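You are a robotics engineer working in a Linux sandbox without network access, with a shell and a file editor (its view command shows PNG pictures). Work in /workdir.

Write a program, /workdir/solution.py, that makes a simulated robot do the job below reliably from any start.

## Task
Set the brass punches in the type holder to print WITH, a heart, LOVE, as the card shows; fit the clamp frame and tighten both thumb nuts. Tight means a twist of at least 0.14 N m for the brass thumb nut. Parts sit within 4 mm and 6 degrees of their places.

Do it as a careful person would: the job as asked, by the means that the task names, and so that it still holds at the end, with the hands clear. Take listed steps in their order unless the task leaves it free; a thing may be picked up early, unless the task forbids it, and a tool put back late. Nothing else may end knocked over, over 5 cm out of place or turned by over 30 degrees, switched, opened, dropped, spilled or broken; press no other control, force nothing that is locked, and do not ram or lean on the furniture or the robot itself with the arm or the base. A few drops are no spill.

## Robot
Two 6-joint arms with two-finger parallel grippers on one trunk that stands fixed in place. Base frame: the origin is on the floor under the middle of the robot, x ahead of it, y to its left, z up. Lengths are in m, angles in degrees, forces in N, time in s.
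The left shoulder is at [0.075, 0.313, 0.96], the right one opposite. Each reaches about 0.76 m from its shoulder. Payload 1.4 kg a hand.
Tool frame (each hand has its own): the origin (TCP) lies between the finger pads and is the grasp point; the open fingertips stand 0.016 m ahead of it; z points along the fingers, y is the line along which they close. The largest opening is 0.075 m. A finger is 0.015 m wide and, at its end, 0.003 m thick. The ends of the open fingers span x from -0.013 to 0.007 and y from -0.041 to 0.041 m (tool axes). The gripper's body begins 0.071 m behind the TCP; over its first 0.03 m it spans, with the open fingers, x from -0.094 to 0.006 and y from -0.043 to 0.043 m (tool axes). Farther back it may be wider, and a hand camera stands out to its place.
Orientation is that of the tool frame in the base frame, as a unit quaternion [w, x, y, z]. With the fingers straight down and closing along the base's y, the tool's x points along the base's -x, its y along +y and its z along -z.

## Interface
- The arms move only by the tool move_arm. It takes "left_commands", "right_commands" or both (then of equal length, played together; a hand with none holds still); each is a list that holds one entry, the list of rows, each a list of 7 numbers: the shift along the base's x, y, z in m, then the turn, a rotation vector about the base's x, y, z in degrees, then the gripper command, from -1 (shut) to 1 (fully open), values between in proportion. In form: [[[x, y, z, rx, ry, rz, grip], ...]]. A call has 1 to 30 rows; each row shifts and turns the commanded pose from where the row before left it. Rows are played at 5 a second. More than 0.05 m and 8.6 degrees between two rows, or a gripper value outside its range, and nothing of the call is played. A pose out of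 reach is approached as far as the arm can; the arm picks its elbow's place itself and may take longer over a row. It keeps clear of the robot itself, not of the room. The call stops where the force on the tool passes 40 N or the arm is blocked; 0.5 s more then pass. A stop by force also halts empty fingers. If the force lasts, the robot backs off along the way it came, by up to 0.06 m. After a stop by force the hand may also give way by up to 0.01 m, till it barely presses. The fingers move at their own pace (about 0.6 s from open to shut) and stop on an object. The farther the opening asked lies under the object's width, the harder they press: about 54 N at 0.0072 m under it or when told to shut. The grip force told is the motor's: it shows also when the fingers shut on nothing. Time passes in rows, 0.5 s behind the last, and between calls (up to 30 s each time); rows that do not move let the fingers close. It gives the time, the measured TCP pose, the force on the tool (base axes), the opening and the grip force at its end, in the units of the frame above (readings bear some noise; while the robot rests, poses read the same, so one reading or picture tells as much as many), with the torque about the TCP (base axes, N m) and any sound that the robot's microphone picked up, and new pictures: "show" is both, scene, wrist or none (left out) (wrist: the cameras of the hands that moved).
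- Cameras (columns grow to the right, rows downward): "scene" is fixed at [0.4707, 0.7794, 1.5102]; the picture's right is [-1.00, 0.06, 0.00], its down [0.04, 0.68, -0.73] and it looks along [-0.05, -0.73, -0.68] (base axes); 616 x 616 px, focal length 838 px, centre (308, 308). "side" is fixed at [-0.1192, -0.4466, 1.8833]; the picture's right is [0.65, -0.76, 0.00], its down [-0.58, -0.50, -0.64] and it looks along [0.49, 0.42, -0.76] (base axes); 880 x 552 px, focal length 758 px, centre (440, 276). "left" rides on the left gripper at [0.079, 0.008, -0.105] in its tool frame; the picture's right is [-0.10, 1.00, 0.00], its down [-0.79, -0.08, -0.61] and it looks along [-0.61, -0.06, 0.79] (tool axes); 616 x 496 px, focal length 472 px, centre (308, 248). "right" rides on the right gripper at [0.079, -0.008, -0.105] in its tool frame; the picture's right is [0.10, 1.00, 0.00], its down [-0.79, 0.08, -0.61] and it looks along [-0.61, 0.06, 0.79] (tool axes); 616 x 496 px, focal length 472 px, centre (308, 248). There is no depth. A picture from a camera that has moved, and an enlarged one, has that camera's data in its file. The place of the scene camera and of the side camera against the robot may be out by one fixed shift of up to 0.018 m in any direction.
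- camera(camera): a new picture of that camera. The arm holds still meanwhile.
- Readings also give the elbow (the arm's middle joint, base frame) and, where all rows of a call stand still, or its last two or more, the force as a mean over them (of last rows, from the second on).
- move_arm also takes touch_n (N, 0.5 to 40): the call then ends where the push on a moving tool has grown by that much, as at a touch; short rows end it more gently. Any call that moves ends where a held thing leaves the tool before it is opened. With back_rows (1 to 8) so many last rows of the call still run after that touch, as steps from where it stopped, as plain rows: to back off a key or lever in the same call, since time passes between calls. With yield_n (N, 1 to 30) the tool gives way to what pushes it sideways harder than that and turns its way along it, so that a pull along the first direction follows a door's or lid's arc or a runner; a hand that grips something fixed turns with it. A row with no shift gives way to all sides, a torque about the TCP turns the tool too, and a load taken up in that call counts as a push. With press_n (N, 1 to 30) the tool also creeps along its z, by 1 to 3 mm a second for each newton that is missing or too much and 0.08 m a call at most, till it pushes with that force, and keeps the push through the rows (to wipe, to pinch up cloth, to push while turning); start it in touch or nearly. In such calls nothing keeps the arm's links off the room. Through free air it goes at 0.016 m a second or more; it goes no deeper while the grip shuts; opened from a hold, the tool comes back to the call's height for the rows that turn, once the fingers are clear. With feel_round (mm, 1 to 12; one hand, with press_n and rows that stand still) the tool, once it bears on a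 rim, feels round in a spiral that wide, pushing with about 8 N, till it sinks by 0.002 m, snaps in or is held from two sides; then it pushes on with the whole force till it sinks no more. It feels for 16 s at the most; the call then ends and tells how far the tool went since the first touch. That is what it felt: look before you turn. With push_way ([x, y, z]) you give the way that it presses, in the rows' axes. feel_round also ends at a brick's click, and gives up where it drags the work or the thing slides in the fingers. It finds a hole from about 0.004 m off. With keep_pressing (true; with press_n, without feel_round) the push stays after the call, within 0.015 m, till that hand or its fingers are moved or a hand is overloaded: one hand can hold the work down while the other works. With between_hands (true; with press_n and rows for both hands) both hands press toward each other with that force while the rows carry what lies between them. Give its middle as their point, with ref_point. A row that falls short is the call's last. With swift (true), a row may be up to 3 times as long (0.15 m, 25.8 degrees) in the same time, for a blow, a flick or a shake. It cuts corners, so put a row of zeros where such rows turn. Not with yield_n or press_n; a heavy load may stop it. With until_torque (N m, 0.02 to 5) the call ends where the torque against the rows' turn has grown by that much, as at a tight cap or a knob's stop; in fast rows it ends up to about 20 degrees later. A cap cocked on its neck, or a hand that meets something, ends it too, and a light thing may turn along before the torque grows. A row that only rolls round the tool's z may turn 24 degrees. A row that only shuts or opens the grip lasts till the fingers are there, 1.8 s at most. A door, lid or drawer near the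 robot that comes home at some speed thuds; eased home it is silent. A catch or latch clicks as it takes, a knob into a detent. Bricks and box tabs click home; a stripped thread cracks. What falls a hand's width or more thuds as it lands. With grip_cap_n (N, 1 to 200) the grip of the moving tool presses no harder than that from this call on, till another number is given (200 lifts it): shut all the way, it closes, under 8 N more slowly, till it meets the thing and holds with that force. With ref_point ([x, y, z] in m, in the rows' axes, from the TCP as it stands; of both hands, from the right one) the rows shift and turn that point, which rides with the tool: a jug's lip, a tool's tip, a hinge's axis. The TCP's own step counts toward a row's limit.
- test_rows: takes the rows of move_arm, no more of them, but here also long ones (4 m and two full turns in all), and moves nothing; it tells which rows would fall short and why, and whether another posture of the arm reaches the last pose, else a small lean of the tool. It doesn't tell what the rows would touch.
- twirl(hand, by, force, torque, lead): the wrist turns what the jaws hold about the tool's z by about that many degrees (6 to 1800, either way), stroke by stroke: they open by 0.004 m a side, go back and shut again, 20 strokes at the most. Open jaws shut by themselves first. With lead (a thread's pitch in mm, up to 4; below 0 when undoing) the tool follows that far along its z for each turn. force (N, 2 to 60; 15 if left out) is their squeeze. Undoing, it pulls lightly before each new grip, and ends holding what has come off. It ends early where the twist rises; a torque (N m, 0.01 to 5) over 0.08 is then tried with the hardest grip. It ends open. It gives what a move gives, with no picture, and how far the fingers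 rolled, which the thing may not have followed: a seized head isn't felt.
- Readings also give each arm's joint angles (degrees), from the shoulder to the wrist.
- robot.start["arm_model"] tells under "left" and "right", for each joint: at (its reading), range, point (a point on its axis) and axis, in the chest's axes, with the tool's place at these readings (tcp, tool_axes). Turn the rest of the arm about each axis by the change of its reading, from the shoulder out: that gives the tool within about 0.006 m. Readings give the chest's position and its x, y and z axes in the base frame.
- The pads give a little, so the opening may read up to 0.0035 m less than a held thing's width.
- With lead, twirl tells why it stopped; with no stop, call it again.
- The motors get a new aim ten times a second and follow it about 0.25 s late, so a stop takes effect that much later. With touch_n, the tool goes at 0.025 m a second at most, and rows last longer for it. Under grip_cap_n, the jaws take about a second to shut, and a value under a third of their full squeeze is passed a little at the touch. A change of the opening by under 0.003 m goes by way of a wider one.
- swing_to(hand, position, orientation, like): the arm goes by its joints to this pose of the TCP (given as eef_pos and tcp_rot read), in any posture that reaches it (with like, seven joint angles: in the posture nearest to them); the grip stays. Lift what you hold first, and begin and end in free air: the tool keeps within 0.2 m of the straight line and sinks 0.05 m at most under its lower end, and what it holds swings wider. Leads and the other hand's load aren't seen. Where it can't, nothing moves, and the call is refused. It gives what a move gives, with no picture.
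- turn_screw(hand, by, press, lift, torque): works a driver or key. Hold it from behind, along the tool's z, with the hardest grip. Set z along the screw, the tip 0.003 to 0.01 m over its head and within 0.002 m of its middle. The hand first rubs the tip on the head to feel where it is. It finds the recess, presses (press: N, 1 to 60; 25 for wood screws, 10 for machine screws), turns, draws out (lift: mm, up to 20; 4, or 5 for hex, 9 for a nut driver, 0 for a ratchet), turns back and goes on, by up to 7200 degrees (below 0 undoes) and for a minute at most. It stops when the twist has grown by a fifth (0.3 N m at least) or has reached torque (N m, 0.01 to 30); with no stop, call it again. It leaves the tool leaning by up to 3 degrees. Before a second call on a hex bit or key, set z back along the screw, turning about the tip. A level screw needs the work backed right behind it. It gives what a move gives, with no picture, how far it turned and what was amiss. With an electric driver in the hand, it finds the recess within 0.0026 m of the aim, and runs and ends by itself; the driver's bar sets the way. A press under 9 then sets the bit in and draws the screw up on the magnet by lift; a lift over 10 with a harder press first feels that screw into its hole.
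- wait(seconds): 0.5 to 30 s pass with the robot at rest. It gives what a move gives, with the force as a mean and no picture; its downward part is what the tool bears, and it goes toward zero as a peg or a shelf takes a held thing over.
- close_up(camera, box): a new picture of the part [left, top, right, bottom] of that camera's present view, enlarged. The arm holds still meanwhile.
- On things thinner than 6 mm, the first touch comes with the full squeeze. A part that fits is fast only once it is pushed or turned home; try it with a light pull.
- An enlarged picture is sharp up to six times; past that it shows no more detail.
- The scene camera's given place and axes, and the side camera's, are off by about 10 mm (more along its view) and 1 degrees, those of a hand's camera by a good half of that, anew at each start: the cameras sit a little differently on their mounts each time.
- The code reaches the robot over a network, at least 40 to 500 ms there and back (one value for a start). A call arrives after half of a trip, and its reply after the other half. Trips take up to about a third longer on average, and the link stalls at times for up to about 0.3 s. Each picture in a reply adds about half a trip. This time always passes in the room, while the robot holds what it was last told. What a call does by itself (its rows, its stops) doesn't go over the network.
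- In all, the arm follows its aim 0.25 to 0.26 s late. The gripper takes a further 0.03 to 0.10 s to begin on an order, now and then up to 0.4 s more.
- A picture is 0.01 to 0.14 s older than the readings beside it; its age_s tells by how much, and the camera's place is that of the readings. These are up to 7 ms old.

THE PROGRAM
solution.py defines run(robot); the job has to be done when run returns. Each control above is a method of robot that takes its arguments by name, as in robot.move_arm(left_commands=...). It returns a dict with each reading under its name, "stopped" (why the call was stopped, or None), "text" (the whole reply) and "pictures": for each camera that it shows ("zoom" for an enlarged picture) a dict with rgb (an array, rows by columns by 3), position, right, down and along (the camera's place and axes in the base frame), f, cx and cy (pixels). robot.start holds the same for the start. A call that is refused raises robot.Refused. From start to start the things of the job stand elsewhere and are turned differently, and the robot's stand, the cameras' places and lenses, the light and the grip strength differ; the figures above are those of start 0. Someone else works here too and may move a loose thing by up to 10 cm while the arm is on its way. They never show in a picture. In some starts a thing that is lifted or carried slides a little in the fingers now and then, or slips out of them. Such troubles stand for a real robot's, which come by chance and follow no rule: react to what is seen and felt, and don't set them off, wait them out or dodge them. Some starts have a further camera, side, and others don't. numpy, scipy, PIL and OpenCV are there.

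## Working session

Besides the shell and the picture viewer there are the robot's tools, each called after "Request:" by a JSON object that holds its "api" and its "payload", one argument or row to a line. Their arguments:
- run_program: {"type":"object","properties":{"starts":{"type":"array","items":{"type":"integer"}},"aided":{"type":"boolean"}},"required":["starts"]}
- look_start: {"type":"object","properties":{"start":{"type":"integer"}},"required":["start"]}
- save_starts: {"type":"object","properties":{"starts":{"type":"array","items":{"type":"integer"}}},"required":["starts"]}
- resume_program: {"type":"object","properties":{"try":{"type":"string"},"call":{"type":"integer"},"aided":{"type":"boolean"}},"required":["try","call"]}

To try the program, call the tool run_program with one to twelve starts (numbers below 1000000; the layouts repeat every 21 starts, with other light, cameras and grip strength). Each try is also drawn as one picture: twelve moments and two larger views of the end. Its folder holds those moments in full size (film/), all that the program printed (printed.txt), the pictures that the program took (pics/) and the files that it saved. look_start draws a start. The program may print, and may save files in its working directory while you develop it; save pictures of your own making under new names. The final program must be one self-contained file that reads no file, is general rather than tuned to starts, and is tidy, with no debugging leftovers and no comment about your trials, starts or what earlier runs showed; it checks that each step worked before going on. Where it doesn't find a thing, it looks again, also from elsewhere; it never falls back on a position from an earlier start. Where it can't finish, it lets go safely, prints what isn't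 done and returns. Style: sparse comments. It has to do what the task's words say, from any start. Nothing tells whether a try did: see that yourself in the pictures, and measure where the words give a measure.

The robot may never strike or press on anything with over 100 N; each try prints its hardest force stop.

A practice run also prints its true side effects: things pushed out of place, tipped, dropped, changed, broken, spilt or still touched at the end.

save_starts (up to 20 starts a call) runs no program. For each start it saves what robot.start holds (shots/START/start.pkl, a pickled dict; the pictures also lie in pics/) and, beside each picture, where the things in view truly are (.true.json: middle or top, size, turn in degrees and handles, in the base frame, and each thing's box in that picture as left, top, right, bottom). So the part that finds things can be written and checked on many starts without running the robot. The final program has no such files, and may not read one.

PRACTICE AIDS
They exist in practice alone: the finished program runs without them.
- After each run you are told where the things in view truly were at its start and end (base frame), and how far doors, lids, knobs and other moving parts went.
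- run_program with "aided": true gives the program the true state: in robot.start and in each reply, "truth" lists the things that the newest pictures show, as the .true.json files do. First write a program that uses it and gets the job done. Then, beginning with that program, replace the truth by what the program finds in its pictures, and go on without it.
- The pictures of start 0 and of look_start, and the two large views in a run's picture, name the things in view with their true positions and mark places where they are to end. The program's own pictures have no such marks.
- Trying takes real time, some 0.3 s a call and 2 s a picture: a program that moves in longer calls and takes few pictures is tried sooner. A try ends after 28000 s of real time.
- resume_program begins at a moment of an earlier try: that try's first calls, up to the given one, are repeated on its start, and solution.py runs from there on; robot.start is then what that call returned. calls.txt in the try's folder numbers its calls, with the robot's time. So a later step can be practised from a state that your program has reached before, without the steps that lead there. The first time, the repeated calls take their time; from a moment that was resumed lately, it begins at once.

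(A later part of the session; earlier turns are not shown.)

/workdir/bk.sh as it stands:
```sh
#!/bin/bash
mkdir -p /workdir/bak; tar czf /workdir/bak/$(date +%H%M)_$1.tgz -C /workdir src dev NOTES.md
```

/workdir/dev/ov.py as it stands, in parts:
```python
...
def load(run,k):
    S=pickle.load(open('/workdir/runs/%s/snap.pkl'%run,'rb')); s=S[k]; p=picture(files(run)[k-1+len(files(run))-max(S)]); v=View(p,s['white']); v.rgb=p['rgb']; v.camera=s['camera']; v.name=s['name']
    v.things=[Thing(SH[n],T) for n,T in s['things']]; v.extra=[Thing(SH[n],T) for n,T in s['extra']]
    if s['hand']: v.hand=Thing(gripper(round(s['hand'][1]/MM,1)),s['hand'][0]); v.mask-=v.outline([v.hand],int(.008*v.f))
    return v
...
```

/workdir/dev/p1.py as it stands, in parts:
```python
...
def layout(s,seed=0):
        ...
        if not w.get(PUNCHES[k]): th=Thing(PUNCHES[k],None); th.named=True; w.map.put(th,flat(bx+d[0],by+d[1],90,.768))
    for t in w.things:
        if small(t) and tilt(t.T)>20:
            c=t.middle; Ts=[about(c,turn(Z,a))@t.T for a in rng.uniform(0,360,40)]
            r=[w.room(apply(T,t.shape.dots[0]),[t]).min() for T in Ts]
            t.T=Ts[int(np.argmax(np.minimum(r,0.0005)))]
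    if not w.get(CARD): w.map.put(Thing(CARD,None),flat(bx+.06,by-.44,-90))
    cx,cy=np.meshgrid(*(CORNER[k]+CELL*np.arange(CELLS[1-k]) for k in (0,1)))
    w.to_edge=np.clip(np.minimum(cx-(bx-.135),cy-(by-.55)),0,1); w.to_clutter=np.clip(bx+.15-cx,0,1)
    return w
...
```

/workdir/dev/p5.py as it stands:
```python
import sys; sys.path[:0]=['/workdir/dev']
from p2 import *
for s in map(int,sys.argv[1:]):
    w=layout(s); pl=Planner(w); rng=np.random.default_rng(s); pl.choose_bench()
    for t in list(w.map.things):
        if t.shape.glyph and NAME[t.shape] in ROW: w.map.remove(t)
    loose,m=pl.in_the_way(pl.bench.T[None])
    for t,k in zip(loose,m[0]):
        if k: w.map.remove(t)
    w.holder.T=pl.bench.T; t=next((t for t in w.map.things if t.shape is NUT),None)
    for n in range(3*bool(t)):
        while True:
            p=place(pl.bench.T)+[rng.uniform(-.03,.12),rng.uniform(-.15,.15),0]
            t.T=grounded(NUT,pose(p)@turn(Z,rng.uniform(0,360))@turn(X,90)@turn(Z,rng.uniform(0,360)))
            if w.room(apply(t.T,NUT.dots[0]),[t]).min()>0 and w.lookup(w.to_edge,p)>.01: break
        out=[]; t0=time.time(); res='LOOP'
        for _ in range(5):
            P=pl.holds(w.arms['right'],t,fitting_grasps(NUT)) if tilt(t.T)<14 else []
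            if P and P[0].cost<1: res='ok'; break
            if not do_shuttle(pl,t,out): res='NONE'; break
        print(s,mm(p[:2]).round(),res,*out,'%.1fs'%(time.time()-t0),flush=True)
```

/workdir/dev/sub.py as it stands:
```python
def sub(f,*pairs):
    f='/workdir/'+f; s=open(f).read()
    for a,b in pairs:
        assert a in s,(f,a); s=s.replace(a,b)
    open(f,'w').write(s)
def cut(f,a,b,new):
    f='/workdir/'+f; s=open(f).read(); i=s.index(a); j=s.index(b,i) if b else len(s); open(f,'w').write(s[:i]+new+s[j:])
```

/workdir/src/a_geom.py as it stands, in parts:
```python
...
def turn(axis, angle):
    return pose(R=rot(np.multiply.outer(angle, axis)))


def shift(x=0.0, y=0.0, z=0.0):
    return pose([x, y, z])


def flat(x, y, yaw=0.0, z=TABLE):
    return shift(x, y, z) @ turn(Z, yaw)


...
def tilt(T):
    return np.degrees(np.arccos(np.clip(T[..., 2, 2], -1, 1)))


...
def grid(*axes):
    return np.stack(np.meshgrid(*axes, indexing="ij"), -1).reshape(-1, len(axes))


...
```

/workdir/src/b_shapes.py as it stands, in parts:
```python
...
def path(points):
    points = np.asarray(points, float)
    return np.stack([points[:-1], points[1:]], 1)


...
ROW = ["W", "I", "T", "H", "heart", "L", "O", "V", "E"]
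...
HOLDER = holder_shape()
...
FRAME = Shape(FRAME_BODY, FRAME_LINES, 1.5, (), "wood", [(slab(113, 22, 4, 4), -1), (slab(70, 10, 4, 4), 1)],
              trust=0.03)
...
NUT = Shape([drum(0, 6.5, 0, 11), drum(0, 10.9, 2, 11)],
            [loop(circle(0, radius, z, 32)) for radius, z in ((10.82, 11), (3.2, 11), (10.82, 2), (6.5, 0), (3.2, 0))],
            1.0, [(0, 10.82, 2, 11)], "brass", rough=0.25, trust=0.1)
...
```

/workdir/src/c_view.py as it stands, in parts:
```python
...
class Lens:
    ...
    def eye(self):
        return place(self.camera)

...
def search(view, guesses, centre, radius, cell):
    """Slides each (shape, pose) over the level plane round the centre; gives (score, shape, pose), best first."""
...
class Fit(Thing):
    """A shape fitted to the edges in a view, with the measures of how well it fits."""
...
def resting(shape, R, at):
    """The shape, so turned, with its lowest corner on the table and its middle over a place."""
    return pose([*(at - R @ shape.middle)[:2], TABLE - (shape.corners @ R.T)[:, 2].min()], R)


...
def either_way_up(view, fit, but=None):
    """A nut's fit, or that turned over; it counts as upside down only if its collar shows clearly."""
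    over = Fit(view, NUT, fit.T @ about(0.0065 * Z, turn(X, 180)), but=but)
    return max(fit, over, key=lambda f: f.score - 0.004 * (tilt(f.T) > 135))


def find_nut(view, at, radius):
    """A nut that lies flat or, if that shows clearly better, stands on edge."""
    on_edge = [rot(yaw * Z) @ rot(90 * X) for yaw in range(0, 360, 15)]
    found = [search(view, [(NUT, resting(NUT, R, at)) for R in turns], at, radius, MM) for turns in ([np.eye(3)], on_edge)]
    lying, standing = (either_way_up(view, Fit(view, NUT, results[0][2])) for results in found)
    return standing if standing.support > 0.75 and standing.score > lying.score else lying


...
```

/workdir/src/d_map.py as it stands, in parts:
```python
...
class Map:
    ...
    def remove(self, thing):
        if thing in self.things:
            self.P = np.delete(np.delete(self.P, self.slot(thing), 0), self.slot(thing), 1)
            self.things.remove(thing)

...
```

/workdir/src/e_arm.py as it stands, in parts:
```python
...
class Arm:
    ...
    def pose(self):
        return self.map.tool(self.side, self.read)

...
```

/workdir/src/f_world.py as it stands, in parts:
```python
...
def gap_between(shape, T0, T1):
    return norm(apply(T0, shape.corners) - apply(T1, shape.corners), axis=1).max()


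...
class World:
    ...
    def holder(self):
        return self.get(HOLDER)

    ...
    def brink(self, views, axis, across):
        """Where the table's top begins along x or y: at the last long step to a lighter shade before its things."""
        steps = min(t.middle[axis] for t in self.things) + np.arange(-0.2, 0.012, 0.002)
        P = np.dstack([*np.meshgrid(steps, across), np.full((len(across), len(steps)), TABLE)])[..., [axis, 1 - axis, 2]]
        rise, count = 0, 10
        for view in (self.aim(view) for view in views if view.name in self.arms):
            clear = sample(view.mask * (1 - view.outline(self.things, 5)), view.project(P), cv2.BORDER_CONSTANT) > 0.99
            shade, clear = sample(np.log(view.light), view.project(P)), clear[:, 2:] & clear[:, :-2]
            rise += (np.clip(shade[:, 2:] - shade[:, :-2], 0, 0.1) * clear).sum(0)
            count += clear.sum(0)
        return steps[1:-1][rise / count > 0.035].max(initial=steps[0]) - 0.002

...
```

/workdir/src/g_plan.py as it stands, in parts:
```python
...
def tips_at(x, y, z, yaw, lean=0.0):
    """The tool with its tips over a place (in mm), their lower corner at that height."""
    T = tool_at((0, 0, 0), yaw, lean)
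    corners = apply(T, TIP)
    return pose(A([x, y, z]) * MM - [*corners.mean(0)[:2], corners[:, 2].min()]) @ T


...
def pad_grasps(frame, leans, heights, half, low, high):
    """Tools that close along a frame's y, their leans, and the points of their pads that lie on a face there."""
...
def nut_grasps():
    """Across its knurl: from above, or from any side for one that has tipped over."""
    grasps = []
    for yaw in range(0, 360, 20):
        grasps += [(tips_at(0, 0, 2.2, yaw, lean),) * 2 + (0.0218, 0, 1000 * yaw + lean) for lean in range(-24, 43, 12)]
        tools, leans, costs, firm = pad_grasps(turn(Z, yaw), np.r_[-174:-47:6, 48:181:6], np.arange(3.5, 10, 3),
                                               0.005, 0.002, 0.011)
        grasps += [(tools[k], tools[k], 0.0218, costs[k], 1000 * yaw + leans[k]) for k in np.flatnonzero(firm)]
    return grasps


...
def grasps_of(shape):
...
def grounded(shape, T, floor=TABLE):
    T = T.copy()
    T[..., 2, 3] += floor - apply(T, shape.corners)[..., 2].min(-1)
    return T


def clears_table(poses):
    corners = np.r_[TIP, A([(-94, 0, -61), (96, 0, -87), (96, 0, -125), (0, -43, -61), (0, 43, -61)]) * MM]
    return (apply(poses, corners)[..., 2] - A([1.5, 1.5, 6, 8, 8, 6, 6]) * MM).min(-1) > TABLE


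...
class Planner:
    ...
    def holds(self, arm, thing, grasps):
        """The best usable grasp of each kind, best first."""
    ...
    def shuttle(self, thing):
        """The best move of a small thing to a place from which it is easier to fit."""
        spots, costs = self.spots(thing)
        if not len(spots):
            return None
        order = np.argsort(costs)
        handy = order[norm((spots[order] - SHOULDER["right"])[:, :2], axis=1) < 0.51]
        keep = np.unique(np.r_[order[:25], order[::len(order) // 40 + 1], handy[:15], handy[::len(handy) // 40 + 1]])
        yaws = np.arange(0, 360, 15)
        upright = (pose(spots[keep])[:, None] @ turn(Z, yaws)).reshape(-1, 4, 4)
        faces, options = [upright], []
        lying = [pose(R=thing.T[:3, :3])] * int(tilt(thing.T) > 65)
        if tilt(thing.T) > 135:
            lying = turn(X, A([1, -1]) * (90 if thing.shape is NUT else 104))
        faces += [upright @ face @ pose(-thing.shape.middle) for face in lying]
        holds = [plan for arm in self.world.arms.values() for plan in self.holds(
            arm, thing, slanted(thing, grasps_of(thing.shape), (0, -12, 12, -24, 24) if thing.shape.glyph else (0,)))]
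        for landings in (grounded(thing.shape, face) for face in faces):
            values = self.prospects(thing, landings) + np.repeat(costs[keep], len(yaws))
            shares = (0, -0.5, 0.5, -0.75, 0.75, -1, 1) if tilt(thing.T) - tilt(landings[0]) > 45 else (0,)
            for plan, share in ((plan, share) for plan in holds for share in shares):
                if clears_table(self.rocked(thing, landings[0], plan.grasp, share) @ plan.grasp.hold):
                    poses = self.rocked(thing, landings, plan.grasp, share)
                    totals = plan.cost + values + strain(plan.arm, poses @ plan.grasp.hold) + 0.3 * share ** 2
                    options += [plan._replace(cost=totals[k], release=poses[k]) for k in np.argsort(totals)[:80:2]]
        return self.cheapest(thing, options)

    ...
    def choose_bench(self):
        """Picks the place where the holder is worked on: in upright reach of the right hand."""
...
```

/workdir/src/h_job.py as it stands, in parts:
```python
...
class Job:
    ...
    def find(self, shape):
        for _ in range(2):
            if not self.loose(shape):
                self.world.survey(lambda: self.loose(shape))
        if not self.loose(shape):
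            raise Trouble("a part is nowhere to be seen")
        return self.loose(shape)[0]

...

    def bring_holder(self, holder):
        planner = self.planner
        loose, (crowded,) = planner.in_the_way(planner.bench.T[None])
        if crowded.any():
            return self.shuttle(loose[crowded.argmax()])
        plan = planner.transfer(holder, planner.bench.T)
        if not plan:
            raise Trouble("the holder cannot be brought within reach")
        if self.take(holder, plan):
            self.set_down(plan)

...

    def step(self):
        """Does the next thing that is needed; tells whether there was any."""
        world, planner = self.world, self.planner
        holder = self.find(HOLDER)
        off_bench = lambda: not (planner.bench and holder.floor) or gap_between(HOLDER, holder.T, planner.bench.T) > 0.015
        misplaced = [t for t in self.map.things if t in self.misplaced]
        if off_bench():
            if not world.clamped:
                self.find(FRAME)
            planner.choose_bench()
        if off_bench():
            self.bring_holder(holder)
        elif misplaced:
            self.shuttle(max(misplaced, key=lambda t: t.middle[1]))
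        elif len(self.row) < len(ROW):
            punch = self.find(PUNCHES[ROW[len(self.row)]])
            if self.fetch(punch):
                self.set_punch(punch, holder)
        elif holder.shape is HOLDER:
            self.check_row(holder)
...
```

```bash
cd /workdir && cat src/a_geom.py src/e_arm.py src/d_map.py
```

```text
"""Sets the punches of WITH (heart) LOVE in the type holder, fits the clamp frame and tightens both nuts."""
import collections
import contextlib
import functools
import itertools

import cv2
import numpy as np
from scipy.spatial import ConvexHull
from scipy.spatial.transform import Rotation

A = np.array
norm = np.linalg.norm
X, Y, Z = np.eye(3)
MM = 1e-3
TABLE = 0.76


# ---------------------------------------------------------------- poses

def unit(v):
    return v / (norm(v, axis=-1, keepdims=True) + 1e-12)


def rot(v):
    return Rotation.from_rotvec(np.array(v, float), degrees=True).as_matrix()


def rotvec(R):
    return Rotation.from_matrix(R[..., :3, :3]).as_rotvec(degrees=True)


def pose(p=(0, 0, 0), R=np.eye(3)):
    p, R = np.asarray(p, float), np.asarray(R, float)
    T = np.zeros(np.broadcast_shapes(p.shape[:-1], R.shape[:-2]) + (4, 4))
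    T[..., :3, :3], T[..., :3, 3], T[..., 3, 3] = R, p, 1
    return T


def turn(axis, angle):
    return pose(R=rot(np.multiply.outer(angle, axis)))


def shift(x=0.0, y=0.0, z=0.0):
    return pose([x, y, z])


def flat(x, y, yaw=0.0, z=TABLE):
    return shift(x, y, z) @ turn(Z, yaw)


def place(T):
    return T[..., :3, 3]


def apply(T, P):
    return P @ np.swapaxes(T[..., :3, :3], -1, -2) + (T[..., None, :3, 3] if T.ndim > 2 else T[:3, 3])


def about(p, T):
    return pose(p) @ T @ pose(-p)


def heading(v):
    return np.degrees(np.arctan2(v[..., 1], v[..., 0]))


def tilt(T):
    return np.degrees(np.arccos(np.clip(T[..., 2, 2], -1, 1)))


def nudged(T, twist):
    return pose(place(T) + twist[:3], rot(np.degrees(twist[3:])) @ T[:3, :3])


def between(T0, T1):
    return np.r_[place(T1) - place(T0), np.radians(rotvec(T1[:3, :3] @ T0[:3, :3].T))]


def grid(*axes):
    return np.stack(np.meshgrid(*axes, indexing="ij"), -1).reshape(-1, len(axes))


inv = np.linalg.inv


# ---------------------------------------------------------------- arm kinematics

SHOULDER = {"left": A([0.06, 0.3, 0.96]), "right": A([0.06, -0.3, 0.96])}
UPPER_ARM, FOREARM, WRIST, HAND, HAND_OFFSET, ELBOW_BEND = 0.264, 0.2522, 0.0737, 0.1666, 0.044, 13.76
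INWARD = 74
JOINT_LOW = A([-120, -60, ELBOW_BEND + 11, -88, -88, -118])
JOINT_HIGH = A([120, 118, 170, 88, 88, 118])
DOWN = turn(Y, 180)


def joints(side, T):
    x, z = T[..., :3, 0], T[..., :3, 2]
    w = place(T) - HAND * z - HAND_OFFSET * x - SHOULDER[side]
    out = unit(w * [1, 1, 0])
    pitch = np.arctan2((z * out).sum(-1), z[..., 2]) % (2 * np.pi)
    r, h = (w * out).sum(-1) - 0.02 - WRIST * np.sin(pitch), w[..., 2] - WRIST * np.cos(pitch)
    elbow = np.arccos(np.clip((r * r + h * h - UPPER_ARM ** 2 - FOREARM ** 2) / (2 * UPPER_ARM * FOREARM), -1, 1))
    lift = np.arctan2(r, h) - np.arctan2(FOREARM * np.sin(elbow), UPPER_ARM + FOREARM * np.cos(elbow))
    elbow = elbow + np.radians(ELBOW_BEND)
    x0 = out * np.cos(pitch)[..., None] - Z * np.sin(pitch)[..., None]
    swing = np.arcsin(np.clip((z * np.cross(Z, out)).sum(-1), -1, 1))
    roll = np.arctan2((np.cross(x0, x) * z).sum(-1), (x0 * x).sum(-1))
    return np.degrees(np.stack([np.radians(heading(w)), lift, elbow, pitch - lift - elbow, swing, roll], -1))


def chain(side, q):
    """Points on the six joint axes, those axes, and the tool's pose."""
    out, across = rot(q[0] * Z)[:, :2].T
    way = lambda a: rot(a * across)[:, 2]
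    pitch = q[1:4].sum()
    links = [SHOULDER[side], 0.02 * out, UPPER_ARM * way(q[1]), FOREARM * way(q[1] + q[2] - ELBOW_BEND),
             WRIST * way(pitch), 0 * Z]
    points = np.cumsum(links, 0)
    z = rot(-q[4] * way(pitch + 90)) @ way(pitch)
    x = rot(q[5] * z) @ way(pitch + 90)
    tool = pose(points[-1] + HAND * z + HAND_OFFSET * x, np.c_[x, np.cross(z, x), z])
    return points, A([Z, across, across, across, -way(pitch + 90), z]), tool


def tool_at(p, yaw=0.0, lean=0.0):
    return pose(p) @ turn(Z, yaw) @ turn(Y, -lean) @ DOWN


# ---------------------------------------------------------------- arms

class Trouble(Exception):
    pass


class Slipped(Trouble):
    pass


DEGREES = np.repeat([1, 180 / np.pi], 3)
STILL = np.zeros(6)
RISES = A([0, 7, 14, 22, 32, 45, 60, 80, 105, 135, 170]) * MM


class Arm:
    """Moves one hand between true poses."""

    def __init__(self, world, side):
        self.world, self.robot, self.map, self.side = world, world.robot, world.map, side
        self.held, self.in_hand, self.least, self.asked, self.read, self.ahead = None, None, 0.0, 0.075, None, STILL
        self.note(self.robot.start)
        self.given_mount = self.mount = inv(self.read) @ camera_of(self.robot.start["pictures"][side])
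        outward = np.sign(SHOULDER[side][1])
        self.home = tool_at(SHOULDER[side] + [0.2, 0.1 * outward, 0.02], 25 * outward)

    def note(self, reply):
        turned = Rotation.from_quat(np.roll(reply[self.side + "_tcp_rot"], -1)).as_matrix()
        before, self.read = self.read, pose(reply[self.side + "_eef_pos"], turned)
        self.opening, self.force = reply[self.side + "_opening"], A(reply[self.side + "_force"])
        self.world.clock = reply["t"]
        if before is not None:
            self.map.moved(self.side, joints(self.side, self.read) - joints(self.side, before))
        return reply

    @property
    def pose(self):
        return self.map.tool(self.side, self.read)

    def reach(self, T):
        return self.map.reach(self.side, T)

    def stretch(self, T):
        """From 0 to 1: the farther out the hand is, the less exactly it comes to rest."""
        return ramp(norm((place(T) - SHOULDER[self.side])[..., :2], axis=-1), 0.47, 0.65)

    def within_reach(self, poses, margin):
        """The poses, drawn toward the shoulder as far as is needed."""
        poses = np.array(poses)
        for _ in range(25):
            beyond = self.reach(poses) < margin
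            poses[beyond, :2, 3] += 0.006 * unit(SHOULDER[self.side] - place(poses[beyond]))[:, :2]
            if not beyond.any():
                break
        return poses

    def play(self, rows, **options):
        """Plays rows, and keeps count of how far the commanded pose is ahead of the measured one."""
        aim, grip = nudged(self.read, self.ahead), float(np.clip(self.asked / 0.0375 - 1, -1, 1))
        for first in range(0, len(rows), 30):
            part = rows[first:first + 30]
            commands = {self.side + "_commands": [[[*map(float, row), grip] for row in part]]}
            reply = self.note(self.robot.move_arm(**commands, **options))
            aim = functools.reduce(nudged, A(part) / DEGREES, aim)
            if reply["stopped"] or "out of reach" in reply["text"]:
                aim = self.read
            self.ahead = between(self.read, aim)
            if self.held and self.opening < self.least:
                raise Slipped("the %s hand lost what it held" % self.side)
            if reply["stopped"]:
                break
        return reply

    def follow(self, poses, step=0.045, spin=8.3, **options):
        rows, last = [], nudged(self.read, self.ahead)
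        for T in poses:
            read = self.map.reading_for(self.side, T, self.read)
            d, last = between(last, read) * DEGREES, read
            count = int(max(norm(d[:3]) / step, norm(d[3:]) / spin)) + 1
            rows += [d / count] * count
        return self.play(rows + [STILL], **options, **({"swift": True} if spin > 8.5 else {}))

    def go(self, T, step=0.012, within=8, tries=6):
        """A straight move, corrected till the hand is within some mm in its axes; tells whether nothing held it up."""
        for _ in range(tries):
            stopped = self.follow([T], step)["stopped"]
            off = between(self.pose, T)
            free = not stopped and norm(off[:3]) < 0.008
            swing = abs(off[5]) * (self.held.shape.radius if self.held else 0)
            if not free or (np.maximum(abs(off[:3] @ T[:3, :3]), swing * Y) < A(within) * MM).all():
                break
            self.ahead = STILL
        return free

    def push(self, *shifts, step=0.003):
        """Shifts the commanded pose, whatever the hand touches."""
        counts = (norm(shifts, axis=1) / step).astype(int) + 1
        return self.play([*np.repeat(np.c_[shifts, 0 * A(shifts)] / counts[:, None], counts, 0), STILL])

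    def grip(self, opening):
        self.asked = opening
        return self.play([STILL])

    def raised(self, poses):
        """The poses of a way, lifted just clear of what stands on the table."""
        count, k = len(poses), np.arange(len(poses))
        levels = self.within_reach(pose(np.outer(RISES, Z))[:, None] @ poses, min(2, *self.reach(poses[[0, -1]])))
        room = self.world.room_for_hand(levels, max(self.opening, self.asked), self.held, self.in_hand)
        near_ends = room[0, [0, -1]].min() + 0.1 * np.minimum(k, k[::-1]) / count - 0.002
        lack = np.maximum(np.minimum(0.011 if self.held else 0.02, near_ends) - room, 0)
        needed = (lack + 0.02 * RISES[:, None]).argmin(0)
        level = (needed - np.maximum(abs(k[:, None] - k) - 1, 0)).max(1)
        return np.r_[levels[level, k][int(level[0] == 0):count - (level[-1] == 0)], poses[-1:]]

    def hazard(self, poses):
        """How ill a load would fare along a way, were it to slip: it should be low and far from the table's edge."""
        world, P = self.world, place(poses @ self.in_hand)
        height = np.maximum(P[:, 2] - TABLE, 0.02)
        bare = world.lookup(np.minimum(world.to_edge, world.to_clutter), P)
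        return (10 * height + 3 * np.exp(-bare / (height if small(self.held) else 0.02))).mean()

    def route(self, goal):
        start = self.pose
        q0, q1, line = joints(self.side, start), joints(self.side, goal), place(goal) - place(start)
        turns = abs(q1 - q0) / A([6.5] * 5 + [6.5 if self.held else 18])
        t = np.linspace(0, 1, 3 + int(max(*turns, norm(line) / (0.019 if self.held else 0.035))))[:, None]
        poses = pose(place(start) + t * line, [chain(self.side, q)[2][:3, :3] for q in q0 + t * (q1 - q0)])
        poses[-1] = goal
        if not self.held or norm(line) < 0.08:
            return self.raised(poses)
        bulge = np.minimum(np.minimum(t, 1 - t), 0.1 / norm(line)) * np.cross(Z, line)
        ways = [(bend, self.raised(pose(bend * bulge) @ poses)) for bend in (0, 0.33, -0.33, 0.66, -0.66, 1, -1)]
        return min(ways, key=lambda way: self.hazard(way[1]) + 0.15 * abs(way[0]))[1]

    def sweep(self, goal):
        stopped = self.follow(self.route(goal), spin=8.3 if self.held else 24)["stopped"]
        self.ahead = STILL
        return not stopped

    def travel(self, goal):
        """Goes through free air, with the other hand out of the way."""
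        for _ in range(3):
            for other in self.world.arms.values():
                if other is not self and norm(place(other.pose) - place(other.home)) > 0.06:
                    other.sweep(other.home)
            if self.sweep(goal):
                return
            self.go(shift(z=0.02) @ self.pose)
        raise Trouble("the %s arm is blocked" % self.side)


# ---------------------------------------------------------------- where the hands and the things truly are

def gravity(points, axes, tool):
    """Rough torque of the arm's own weight on each joint; its sign also decides on which side a gear's play lies."""
    middles = np.r_[(points[:4] + points[1:5]) / 2, [points[4], points[4] + 0.09 * tool[:3, 2]]]
    weights = A([0, 12, 10, 4, 4, 6.0])
    torque = A([np.cross(weights[j:] @ (middles[j:] - points[j]), -Z) @ axes[j] for j in range(6)])
    return torque + 0.2 * np.tanh(torque / 0.03)


OFFSET, SAG, PLAY, TIP_SHIFT, CAMERA_TURN, FOOT, STRETCH = np.split(np.arange(32), [6, 12, 18, 21, 24, 30])
BACKLASH, JITTER = A([0.125, 0.04, 0.01, 0.015, 0.04, 0.02]), np.radians([0.1, 0.07, 0.07, 0.1, 0.12, 0.12])


class Map:
    """A Kalman filter over the errors of the arms and of the scene camera, and over the poses of the things."""
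    FIRST, ERRORS = {"left": 0, "right": 32, "scene": 64}, 70

    def __init__(self):
        mean, spread = np.zeros((2, 32))
        mean[SAG], mean[STRETCH], mean[FOOT] = A([0, 0.8, 0, 6, 6, 0]) * MM, 2 * MM, [0, 0, 0, 0, -0.008, 0]
        spread[OFFSET], spread[SAG] = np.radians([1, 0.6, 0.6, 2.5, 2.5, 2.5]), A([0, 0.5, 0.8, 2.5, 2.5, 0]) * MM
        spread[PLAY], spread[TIP_SHIFT], spread[CAMERA_TURN], spread[STRETCH] = JITTER, 0.8 * MM, 0.005, 2 * MM
        spread[FOOT] = [0.009, 0.009, 0.005, 0.012, 0.012, 0]
        self.P = np.diag(np.r_[spread, spread, np.repeat([0.015, 0.017], 3)] ** 2)
        self.errors, self.things = np.r_[mean, mean, np.zeros(6)], []
        self.slack = {side: np.zeros(6) for side in SHOULDER}

    def of(self, camera):
        return self.errors[self.FIRST[camera]:][:32]

    def slot(self, thing):
        return self.ERRORS + 6 * self.things.index(thing) + np.arange(6)

    def tool(self, side, read, slack=None):
        """The true pose of a hand for its reading."""
        e, q = self.of(side), joints(side, read)
        points, axes, nominal = chain(side, q)
        q += np.degrees(e[OFFSET] + e[SAG] * gravity(points, axes, nominal) + e[PLAY])
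        bent = pose(e[STRETCH] @ unit(points[2:4] - points[1:3])) @ chain(
            side, q + (self.slack[side] if slack is None else slack))[2]
        return about(SHOULDER[side], nudged(np.eye(4), e[FOOT])) @ bent @ inv(nominal) @ read @ shift(*e[TIP_SHIFT])

    def reach(self, side, T):
        """Degrees left to the nearest joint limit; below zero the pose is out of reach."""
        e = self.of(side)
        q = joints(side, about(SHOULDER[side], nudged(np.eye(4), -e[FOOT])) @ T) - np.degrees(e[OFFSET])
        before_trunk = INWARD + np.sign(SHOULDER[side][1]) * q[..., 0]
        return np.minimum(np.minimum(q - JOINT_LOW, JOINT_HIGH - q).min(-1), before_trunk)

    def reading_for(self, side, T, now):
        """The reading at which a hand will truly be at a pose, once the gears have taken up their backlash."""
        read, slack = T, self.slack[side]
        for k in range(4):
            if k == 3:
                slack = np.clip(slack - 8 * (joints(side, read) - joints(side, now)), -BACKLASH, BACKLASH)
            read = read @ inv(self.tool(side, read, slack)) @ T
        return read

    def moved(self, side, turns):
        self.slack[side] = np.clip(self.slack[side] - turns, -BACKLASH, BACKLASH)
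        keep, k = np.exp(-0.05 - abs(turns).max() / 12), self.FIRST[side] + PLAY
        self.errors[k] *= keep
        self.P[k] *= keep
        self.P[:, k] *= keep
        self.P[k, k] += (1 - keep ** 2) * JITTER ** 2

    def gradient(self, view, thing, known=True):
        """How the errors would show in the thing's pose, as the view gives it."""
        H, p, first = np.zeros((6, len(self.P))), place(thing.T), self.FIRST[view.name]
        screws = lambda points, axes: np.c_[np.cross(axes, p - points), axes].T
        slides = np.eye(6, 3)
        if view.name == "scene":
            H[:, first:first + 6] = np.c_[slides, screws(view.eye, np.eye(3))]
        else:
            points, axes, tool = chain(view.name, joints(view.name, view.hand.T))
            S = screws(points, axes)
            H[:, first:first + 32] = np.c_[
                S, S * gravity(points, axes, tool), S, slides @ tool[:3, :3], screws(place(tool), tool[:3, :3].T),
                slides, screws(points[0], np.eye(3)), slides @ unit(points[2:4] - points[1:3]).T]
        if known:
            H[:, self.slot(thing)] = -np.eye(6)
        return H

    def freedom(self, view, T, level):
        """How far a large thing may seem off its pose in a view."""
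        H = self.gradient(view, Thing(None, T), known=False)
        rise, lean = (0.0007, 0.005) if level else (0.012, 0.1)
        return np.sqrt(np.diag(H @ self.P @ H.T)) + [0.05, 0.05, rise, lean, lean, 0.2]

    def doubt(self, view, thing):
        H = self.gradient(view, thing)[:3]
        return np.sqrt(np.trace(H @ self.P @ H.T))

    def update(self, H, miss, noise, gate=np.inf):
        S = H @ self.P @ H.T + noise
        if miss @ np.linalg.solve(S, miss) > gate:
            return False
        K = np.linalg.solve(S, H @ self.P).T
        step, keep = K @ miss, np.eye(len(self.P)) - K @ H
        self.P = keep @ self.P @ keep.T + K @ noise @ K.T
        self.errors += step[:self.ERRORS]
        for thing, twist in zip(self.things, step[self.ERRORS:].reshape(-1, 6)):
            thing.T = nudged(thing.T, twist)
        return True

    def remove(self, thing):
        if thing in self.things:
            self.P = np.delete(np.delete(self.P, self.slot(thing), 0), self.slot(thing), 1)
            self.things.remove(thing)

    def put(self, thing, T, spread=0.003):
        self.remove(thing)
        thing.T = T
        self.things.append(thing)
        self.P = np.pad(self.P, (0, 6))
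        self.loosen(thing, np.repeat([spread, 20 * spread], 3))

    def loosen(self, thing, spread):
        self.P[self.slot(thing), self.slot(thing)] += np.square(spread)

    def observe(self, view, thing, fit):
        if not (thing in self.things and self.update(self.gradient(view, thing), between(fit.T, thing.T),
                                                     fit.covariance, 25)):
            self.put(thing, fit.T, 0.05)
            self.update(self.gradient(view, thing), np.zeros(6), fit.covariance)

    def settle(self, thing, floor, gate=14):
        """Uses that the thing lies on one of its faces at that height, if so it seems."""
        faces = thing.shape.hull
        face = faces[(faces[:, :3] @ thing.T[2, :3]).argmin()]
        down = thing.T[:3, :3] @ face[:3]
        H = np.zeros((3, len(self.P)))
        H[:, self.slot(thing)[2:5]] = np.eye(3)
        miss = np.r_[floor - face[3] - thing.T[2, 3], np.cross(down, -Z)[:2]]
        return self.update(H, miss, np.diag([3e-4, 4e-3, 4e-3]) ** 2, gate)
```

```bash
cd /workdir && sed -i 's/cx-(bx-.135),cy-(by-.55)/cx-(bx-.138),cy-(by-.528)/' dev/p1.py && sed 's/@turn(X,90)@/@turn(X,180)@/' dev/p5.py > dev/p6.py && (timeout 400 python dev/p1.py 0 1 2 3 4 5 6 7 8 9 10 > /tmp/pa.txt 2>&1 & timeout 400 python dev/p1.py 11 12 13 14 15 16 17 18 19 20 > /tmp/pb.txt 2>&1; timeout 100 python dev/p6.py 0 3 9 16 > /tmp/pc.txt 2>&1; wait); cat /tmp/pa.txt /tmp/pb.txt | cut -c1-330; cat /tmp/pc.txt
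```

```text
0 11 b(0.57 0.20) bench 0.476 -0.200 -90 c2.6 clear nut r0°(0.3) HOLDER r25°s25 w10 |W l6°(0.2) |I/90 l36°s12(2.2) |T l12°(0.6) |H l0°(0.2) |heart l42°(1.0) |L l0°(0.2) |O l36°(0.9) |V l18°(0.3) |E/90 l36°(1.6) |nut |nut FRAME r30°(0.2) 9s
1 11 b(0.42 0.10) bench 0.404 -0.224 -114 c3.0 HOLDER r12° w48 |W l0°(0.1) |I l0°(0.1) |T l0°(0.1) |H l0°(0.1) |heart l0°(0.1) |L l0°(0.1) |O |V |E l0°(0.1) |nut r24°(0.3) |nut FRAME r0°(0.0) 10s
2 11 b(0.52 0.15) bench 0.410 -0.248 -90 c1.9 HOLDER r15°s15 w10 |W/39 l33°(0.8) |I l0°(0.5) |T l0°(0.5) |H l0°(0.5) |heart r6°(0.1) |L l18°(0.4) |O r42°(0.9) |V |E l12°(0.2) |nut |nut FRAME r0°(0.0) 10s
3 11 b(0.52 0.15) bench 0.422 -0.236 -90 c1.9 clear nut r0°(0.3) HOLDER r20°s20 w10 |W l0°(0.5) |I |T l30°(0.5) |H l6°(0.2) |heart |L l6°(0.2) |O l6°(0.2) |V l12°(0.2) |E |nut |nut FRAME r0°(0.0) 7s
4 11 b(0.47 0.05) bench 0.386 -0.344 -84 c1.1 clear nut r0°(0.4) HOLDER r0° w48 |W l30°(0.5) |I r36°(0.4) |T r0°(0.1) |H r6°(0.1) |heart l18°(0.3) |L l18°(0.3) |O |V r36°(0.6) |E/35 r23°(0.4) |nut |nut FRAME r0°(0.0) 12s
5 11 b(0.57 0.10) bench 0.458 -0.320 -90 c2.2 HOLDER r30°s30 w10 |W l12°(0.4) |I l48°(1.1) |T l6°(0.4) |H l36°(0.8) |heart l36°(0.8) |L l12°(0.4) |O l12°(0.5) |V l6°(0.4) |E/90 l12°(4.3) l30°(0.9) |nut |nut FRAME r0°(0.0) 8s
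6 11 b(0.49 0.04) bench 0.404 -0.188 -90 c0.2 HOLDER r0° w48 |W l42°(1.2) |I r42°(0.7) |T r36°(0.6) |H r24°(0.3) |heart l36°(0.9) |L r6°(0.4) |O r0°(0.5) |V r0°(0.4) |E r30°(0.5) |nut |nut FRAME r0°(0.0) 14s
7 11 b(0.52 0.10) bench 0.410 -0.236 -90 c1.6 HOLDER r0° w48 |W r18°(0.2) |I l42°(1.2) |T |H/90 l42°(1.7) |heart r36°(0.6) |L/90 l42°(1.3) |O l0°(0.2) |V l24°(0.4) |E l0°(0.2) |nut |nut FRAME r0°(0.0) 9s
8 11 b(0.42 0.15) bench 0.308 -0.080 -90 c1.7 clear W r0°(0.1) HOLDER r0° w48 |W |I l6°(0.2) |T l0°(0.1) |H |heart l0°(0.1) |L l0°(0.1) |O l0°(0.1) |V l6°(0.2) |E l0°(0.1) |nut |nut l24°(0.3) FRAME r0°(0.0) 12s
9 11 b(0.50 0.11) bench 0.416 -0.272 -90 c1.2 clear nut r0°(0.4) HOLDER r0° w48 |W |I |T l36°(1.1) |H l0°(0.5) |heart r0°(0.1) |L l36°(0.6) |O l6°(0.2) |V l0°(0.1) |E l0°(0.1) |nut |nut r36°(0.3) FRAME r0°(0.0) 10s
10 11 b(0.47 0.15) bench 0.368 -0.080 -90 c1.3 clear nut r0°(0.1) HOLDER r12° w48 |W l24°(0.4) |I l30°(0.4) |T r36°(0.6) |H r24°(0.3) |heart r6°(0.1) |L l42°(0.6) |O/104 l26°(1.2) |V l24°(0.4) |E l24°(0.4) |nut |nut FRAME r0°(0.0) 13s
11 11 b(0.47 0.25) bench 0.380 -0.104 -90 c0.4 HOLDER l36° w48 |W l0°(0.5) |I l0°(0.4) |T l12°(0.5) |H |heart/90 l36°(0.6) |L l12°(0.2) |O l18°(0.3) |V l0°(0.2) |E |nut |nut FRAME l6°(0.0) 8s
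12 11 b(0.52 0.10) bench 0.410 -0.248 -90 c2.4 clear nut r0°(0.1) HOLDER r12° w48 |W |I r12°(0.2) |T l0°(0.2) |H r6°(0.2) |heart l0°(0.2) |L l30°(0.5) |O l0°(0.2) |V |E l0°(0.2) |nut |nut FRAME r0°(0.0) 9s
13 11 b(0.41 0.15) bench 0.314 -0.116 -90 c0.3 HOLDER r0° w48 |W |I l0°(0.1) |T l0°(0.1) |H |heart l0°(0.1) |L/29 l5°(0.5) |O/90 l30°(0.6) |V/90 l18°(1.1) |E l6°(0.1) |nut |nut FRAME r0°(0.0) 11s
14 11 b(0.47 0.05) bench 0.380 -0.176 -90 c1.6 clear L r0°(0.3) clear O r0°(0.3) HOLDER r0° w48 |W r0°(0.1) |I l36°(0.7) |T l36°(0.7) |H l36°(0.6) |heart r18°(0.3) |L |O |V r36°(0.5) |E l36°(0.6) |nut |nut FRAME r0°(0.0) 11s
15 11 b(0.52 0.10) bench 0.410 -0.248 -90 c1.9 clear nut r0°(0.2) HOLDER r12° w48 |W/90 r36°(0.7) |I l0°(0.4) |T r18°(0.2) |H r42°(1.1) |heart/32 l8°(0.6) |L |O l0°(0.2) |V l12°(0.3) |E/90 r42°s12(1.6) |nut |nut FRAME r0°(0.0) 10s
16 11 b(0.52 0.20) bench 0.416 -0.128 -84 c2.6 clear nut r0°(0.3) HOLDER r25°s25 w10 |W r18°(0.5) |I l42°(1.0) r18°(0.4) |T l0°(0.4) |H l24°(0.7) |heart |L l6°(0.3) |O l24°(0.5) |V l0°(0.3) |E l12°(0.3) |nut |nut FRAME r0°(0.0) 11s
17 11 b(0.57 0.05) bench 0.458 -0.260 -90 c2.9 clear nut r0°(0.2) HOLDER r15°s15 w10 |W l0°(0.6) |I |T l0°(0.6) |H l24°(0.7) |heart |L r18°(0.2) |O l48°(1.0) |V/90 r6°(3.3) r36°(0.5) |E l36°(0.7) |nut |nut FRAME r0°(0.0) 8s
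18 11 b(0.47 0.10) bench 0.362 -0.200 -90 c1.3 HOLDER r12° w48 |W l36°(0.7) |I r24°(0.3) |T |H l6°(0.5) |heart |L l0°(0.3) |O r0°(0.1) |V l6°(0.3) |E r6°(0.1) |nut r12°(0.1) |nut FRAME r0°(0.0) 10s
19 11 b(0.48 0.20) bench 0.398 -0.224 -72 c3.3 clear nut r0°(0.3) HOLDER r12° w48 |W l30°(0.7) |I l0°(0.4) |T r18°(0.4) |H r6°(0.1) |heart/90 r48°s12(2.0) |L/32 l20°(0.4) |O l24°(0.4) |V r6°(0.2) |E r6°(0.2) |nut |nut FRAME r0°(0.0) 12s
20 11 b(0.47 0.25) bench 0.374 -0.164 -90 c1.7 clear nut r0°(0.1) HOLDER l36° w48 |W l0°(0.2) |I l18°(0.3) |T/90 l36°(0.8) |H l0°(0.2) |heart l12°(0.2) |L l0°(0.2) |O l0°(0.2) |V l12°(0.3) |E/90 l42°(1.8) l6°(0.2) |nut |nut FRAME r6°(0.0) 11s
0 [ 542. -269.] LOOP pushr0°@90 pushr0°@90 pushr0°@-90 pushr0°@90 pushr0°@-90 15.9s
0 [ 538. -235.] LOOP pushr0°@90 pushr0°@-75 pushr0°@90 pushr0°@-90 pushr0°@90 12.3s
0 [ 549. -155.] NONE NONE 3.7s
3 [ 502. -352.] LOOP pushr0°@120 pushr0°@90 pushr0°@90 pushr0°@-90 pushr0°@90 13.6s
3 [392. -94.] LOOP pushr0°@15 pushr0°@45 pushr0°@90 pushr0°@120 pushl0°@45 13.1s
3 [ 516. -189.] NONE NONE 3.8s
9 [ 405. -133.] LOOP pushr0°@30 pushr0°@90 pushr0°@90 pushr0°@90 pushr0°@-90 13.8s
9 [ 526. -193.] NONE pushr0°@-90 NONE 6.9s
9 [ 475. -244.] NONE NONE 3.3s
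```

```bash
cd /workdir && cat > /tmp/d1.py <<'E'
import sys; sys.path[:0]=['/workdir/dev']
from p2 import *
s=3
w=layout(s); pl=Planner(w); pl.choose_bench()
for t in list(w.map.things):
    if t.shape.glyph and NAME[t.shape] in ROW: w.map.remove(t)
w.holder.T=pl.bench.T; t=next((t for t in w.map.things if t.shape is NUT),None)
t.T=grounded(NUT,pose([.43,-.05,.76])@turn(X,180))
G=grasps_of(NUT); print(len(G), clears_table(t.T@G.pick).sum(), sorted(set(G.kind[clears_table(t.T@G.pick)]%1000)))
H=[p for a in w.arms.values() for p in pl.holds(a,t,G)]; print(len(H),[(p.arm.side[0],p.grasp.kind,round(p.cost,1)) for p in H[:20]])
for sg in (1,-1):
    L=grounded(NUT,flat(.43,-.05)@turn(X,90*sg))
    print([(p.grasp.kind) for p in H if clears_table(L@p.grasp.hold)])
print(NUT.middle, NUT.corners.min(0),NUT.corners.max(0))
E
python /tmp/d1.py; grep -n "NUT" src/b_shapes.py
```

```text
13068 288 [np.int64(174), np.int64(180), np.int64(826), np.int64(832)]
82 [('l', np.int64(299826), np.float64(0.3)), ('l', np.int64(139826), np.float64(0.3)), ('l', np.int64(319826), np.float64(0.3)), ('l', np.int64(119826), np.float64(0.3)), ('l', np.int64(219832), np.float64(0.3)), ('l', np.int64(239832), np.float64(0.3)), ('l', np.int64(199832), np.float64(0.3)), ('l', np.int64(259832), np.float64(0.3)), ('l', np.int64(179832), np.float64(0.3)), ('l', np.int64(279832), np.float64(0.3)), ('l', np.int64(159832), np.float64(0.3)), ('l', np.int64(299832), np.float64(0.3)), ('l', np.int64(139832), np.float64(0.3)), ('l', np.int64(120174), np.float64(0.3)), ('l', np.int64(320174), np.float64(0.3)), ('l', np.int64(120180), np.float64(0.3)), ('l', np.int64(320180), np.float64(0.3)), ('l', np.int64(159826), np.float64(0.3)), ('l', np.int64(319832), np.float64(0.3)), ('l', np.int64(140180), np.float64(0.4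))]
[]
[]
[0.     0.     0.0055] [-0.0109 -0.0104  0.    ] [0.0109 0.0104 0.011 ]
141:POCKET_FLOOR, HOLDER_TOP, FRAME_SEAT, NUT_SEAT, STUD_TOP = 9.8, 15.4, 15.8, 19.8, 29.5
169:        solids += walls(113, 22, 70.5, 10.2, FRAME_SEAT, NUT_SEAT)
170:        lines += [rim(113, 22, NUT_SEAT), rim(70.5, 10.2, NUT_SEAT)]
186:NUT = Shape([drum(0, 6.5, 0, 11), drum(0, 10.9, 2, 11)],
```

```bash
cd /workdir && cat > /tmp/e2.py <<'E'
import sys; sys.path[:0]=['/workdir/dev']
from sub import *
sub('src/g_plan.py',
('''    """Across its knurl: from above, or from any side for one that has tipped over."""
    grasps = []
    for yaw in range(0, 360, 20):
        grasps += [(tips_at(0, 0, 2.2, yaw, lean),) * 2 + (0.0218, 0, 1000 * yaw + lean) for lean in range(-24, 43, 12)]
        tools, leans, costs, firm = pad_grasps(turn(Z, yaw), np.r_[-174:-47:6, 48:181:6], np.arange(3.5, 10, 3),
''','''    """Across its knurl: from above, or from any side for one that has tipped over."""
    grasps, over = [], shift(z=0.011) @ turn(X, 180)
    for yaw in range(0, 360, 20):
        grasps += [(tips_at(0, 0, 2.2, yaw, lean),) * 2 + (0.0218, 0, 1000 * yaw + lean) for lean in range(-24, 43, 12)]
        grasps += [(over @ tips_at(0, 0, 2, yaw, lean),) * 2 + (0.0218, 0, 1000 * yaw + 400 + lean)
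                   for lean in (0, 24, 36, 42, 48, 54)]
        tools, leans, costs, firm = pad_grasps(turn(Z, yaw), np.r_[-132:-47:6, 48:133:6], np.arange(3.5, 10, 3),
'''),
('''            lying = turn(X, A([1, -1]) * (90 if thing.shape is NUT else 104))
''','''            lying = turn(X, 90) @ turn(Z, np.arange(10, 360, 60)) if thing.shape is NUT else turn(X, [104, -104])
'''),
('''            shares = (0, -0.5, 0.5, -0.75, 0.75, -1, 1) if tilt(thing.T) - tilt(landings[0]) > 45 else (0,)
''','''            shares = A([0, -0.5, 0.5, -0.75, 0.75, -1, 1] if tilt(thing.T) - tilt(landings[0]) > 45 else [0.0])
            shares *= 0.45 if tilt(landings[0]) > 45 else 1
'''))
E
python /tmp/e2.py; (timeout 200 python dev/p6.py 0 3 9 16 > /tmp/pc.txt 2>&1 & timeout 200 python dev/p5.py 0 3 9 16 > /tmp/pd.txt 2>&1; wait); cat /tmp/pc.txt; echo; cat /tmp/pd.txt
```

```text
0 [ 542. -269.] ok r42°(3.6) r39°(0.8) 15.2s
0 [ 538. -235.] ok r42°(3.6) r39°(0.8) 12.8s
0 [ 549. -155.] ok r42°(4.0) r39°(0.8) 12.5s
3 [ 502. -352.] ok r42°(3.6) r28°(0.9) 13.4s
3 [392. -94.] ok r36°(3.6) r28°(0.9) 14.4s
3 [ 516. -189.] NONE NONE 10.9s
9 [ 405. -133.] ok r42°(3.6) r39°(0.8) 14.4s
9 [ 526. -193.] NONE pushr0°@-90 NONE 17.0s
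9 [ 475. -244.] ok r36°(3.8) r28°(0.9) 9.0s
16 [ 471. -149.] ok r36°(3.9) r10°(3.6) r39°(0.8) 8.7s
16 [ 479. -272.] ok r36°(3.6) r28°(1.1) 8.2s
16 [ 486. -229.] ok r42°(3.6) r28°(1.4) 8.0s

0 [ 542. -269.] ok r29°(0.8) 7.8s
0 [528. -70.] ok r50°(0.9) 5.2s
0 [ 538. -235.] ok r42°(0.7) 6.9s
3 [ 502. -352.] ok r36°(3.6) r24°(0.7) 9.1s
3 [392. -94.] ok l41°(1.3) 5.3s
3 [ 497. -298.] ok r43°(0.7) 5.1s
9 [ 405. -133.] ok r37°(3.5) r25°(0.7) 11.8s
9 [ 526. -193.] ok r6°(3.6) r24°(0.9) 9.7s
9 [ 475. -244.] ok r42°(4.2) r26°(0.8) 12.8s
16 [ 479. -272.] ok r42°(0.7) 3.6s
16 [ 486. -229.] ok r32°(1.1) 5.9s
16 [516.  -7.] ok pushr18°@-75 r36°(1.4) 15.1s
```

```bash
cd /workdir && cat > /tmp/e3.py <<'E'
import sys; sys.path[:0]=['/workdir/dev']
from sub import *
sub('src/c_view.py',
('''    found = [search(view, [(NUT, resting(NUT, R, at)) for R in turns], at, radius, MM) for turns in ([np.eye(3)], on_edge)]
    lying, standing = (either_way_up(view, Fit(view, NUT, results[0][2])) for results in found)
''','''    guesses = ([(NUT, resting(NUT, R, at)) for R in turns] for turns in ([np.eye(3)], on_edge))
    lying, standing = (either_way_up(view, Fit(view, NUT, search(view, g, at, radius, MM)[0][2])) for g in guesses)
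'''))
sub('src/f_world.py',
('''        P = np.dstack([*np.meshgrid(steps, across), np.full((len(across), len(steps)), TABLE)])[..., [axis, 1 - axis, 2]]
''','''        P = grid(across, steps, [TABLE]).reshape(len(across), -1, 3)[..., [1 - axis, axis, 2]]
'''))
sub('src/h_job.py',
('''        off_bench = lambda: not (planner.bench and holder.floor) or gap_between(HOLDER, holder.T, planner.bench.T) > 0.015
        misplaced = [t for t in self.map.things if t in self.misplaced]
        if off_bench():
            if not world.clamped:
                self.find(FRAME)
            planner.choose_bench()
        if off_bench():
''','''        misplaced = [t for t in self.map.things if t in self.misplaced]
        if not self.on_bench(holder):
            if not world.clamped:
                self.find(FRAME)
            planner.choose_bench()
        if not self.on_bench(holder):
'''),
('''    def bring_holder(self, holder):
''','''    def on_bench(self, holder):
        bench = self.planner.bench
        return bench and holder.floor and gap_between(HOLDER, holder.T, bench.T) <= 0.015

    def bring_holder(self, holder):
'''),
('''    def step(self):
''','''    # ------------------------------------------------------------ the whole

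    def step(self):
'''))
E
python /tmp/e3.py; for f in src/*.py; do python - "$f" <<'E'
import sys
f=sys.argv[1]; s=open(f).read().strip('\n')+'\n'
if not f.endswith('h_job.py'): s+='\n\n'
open(f,'w').write(s)
E
done; awk 'length>120{print FILENAME": "FNR": "length}' src/*.py; python dev/t9.py edge | head -5; cat src/b_shapes.py | head -150 | grep -n "#"; ./mk.sh dev/tail.py dev/jobtail.py dev/y2.py; python -c "
import pickle; s=pickle.load(open('shots/0/start.pkl','rb')); print(s.keys())"
```

```text
032_start1022 [33. 33. 33. 33. 25.]
032_start1026 [30. 30. 30. 30. 29.]
032_start24 [31. 31. 31. 31. 28.]
032_start28 [31. 31. 31. 31. 25.]
032_start31 [34. 34. 34. 34. 35.]
1:# ---------------------------------------------------------------- shapes (given in mm)
2302 solution.py
dict_keys(['stopped', 'text', 't', 'left_eef_pos', 'left_tcp_rot', 'left_force', 'left_moment', 'left_opening', 'left_grip_force', 'left_joint angles', 'left_elbow', 'right_eef_pos', 'right_tcp_rot', 'right_force', 'right_moment', 'right_opening', 'right_grip_force', 'right_joint angles', 'right_elbow', 'chest position', 'chest axes', 'pictures', 'arm_model'])
Traceback (most recent call last):
  File "/workdir/dev/t9.py", line 19, in <module>
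    print(run,(w.lookup(w.to_edge,P)*1e3).round(),flush=True)
    ~~~~~^^^^^^^^^^^^^^^^^^^^^^^^^^^^^^^^^^^^^^^^^^^^^^^^^^^^
BrokenPipeError: [Errno 32] Broken pipe
Exception ignored on flushing sys.stdout:
BrokenPipeError: [Errno 32] Broken pipe
```

```bash
cd /workdir; ./bk.sh b039
```

```text
(no output)
```

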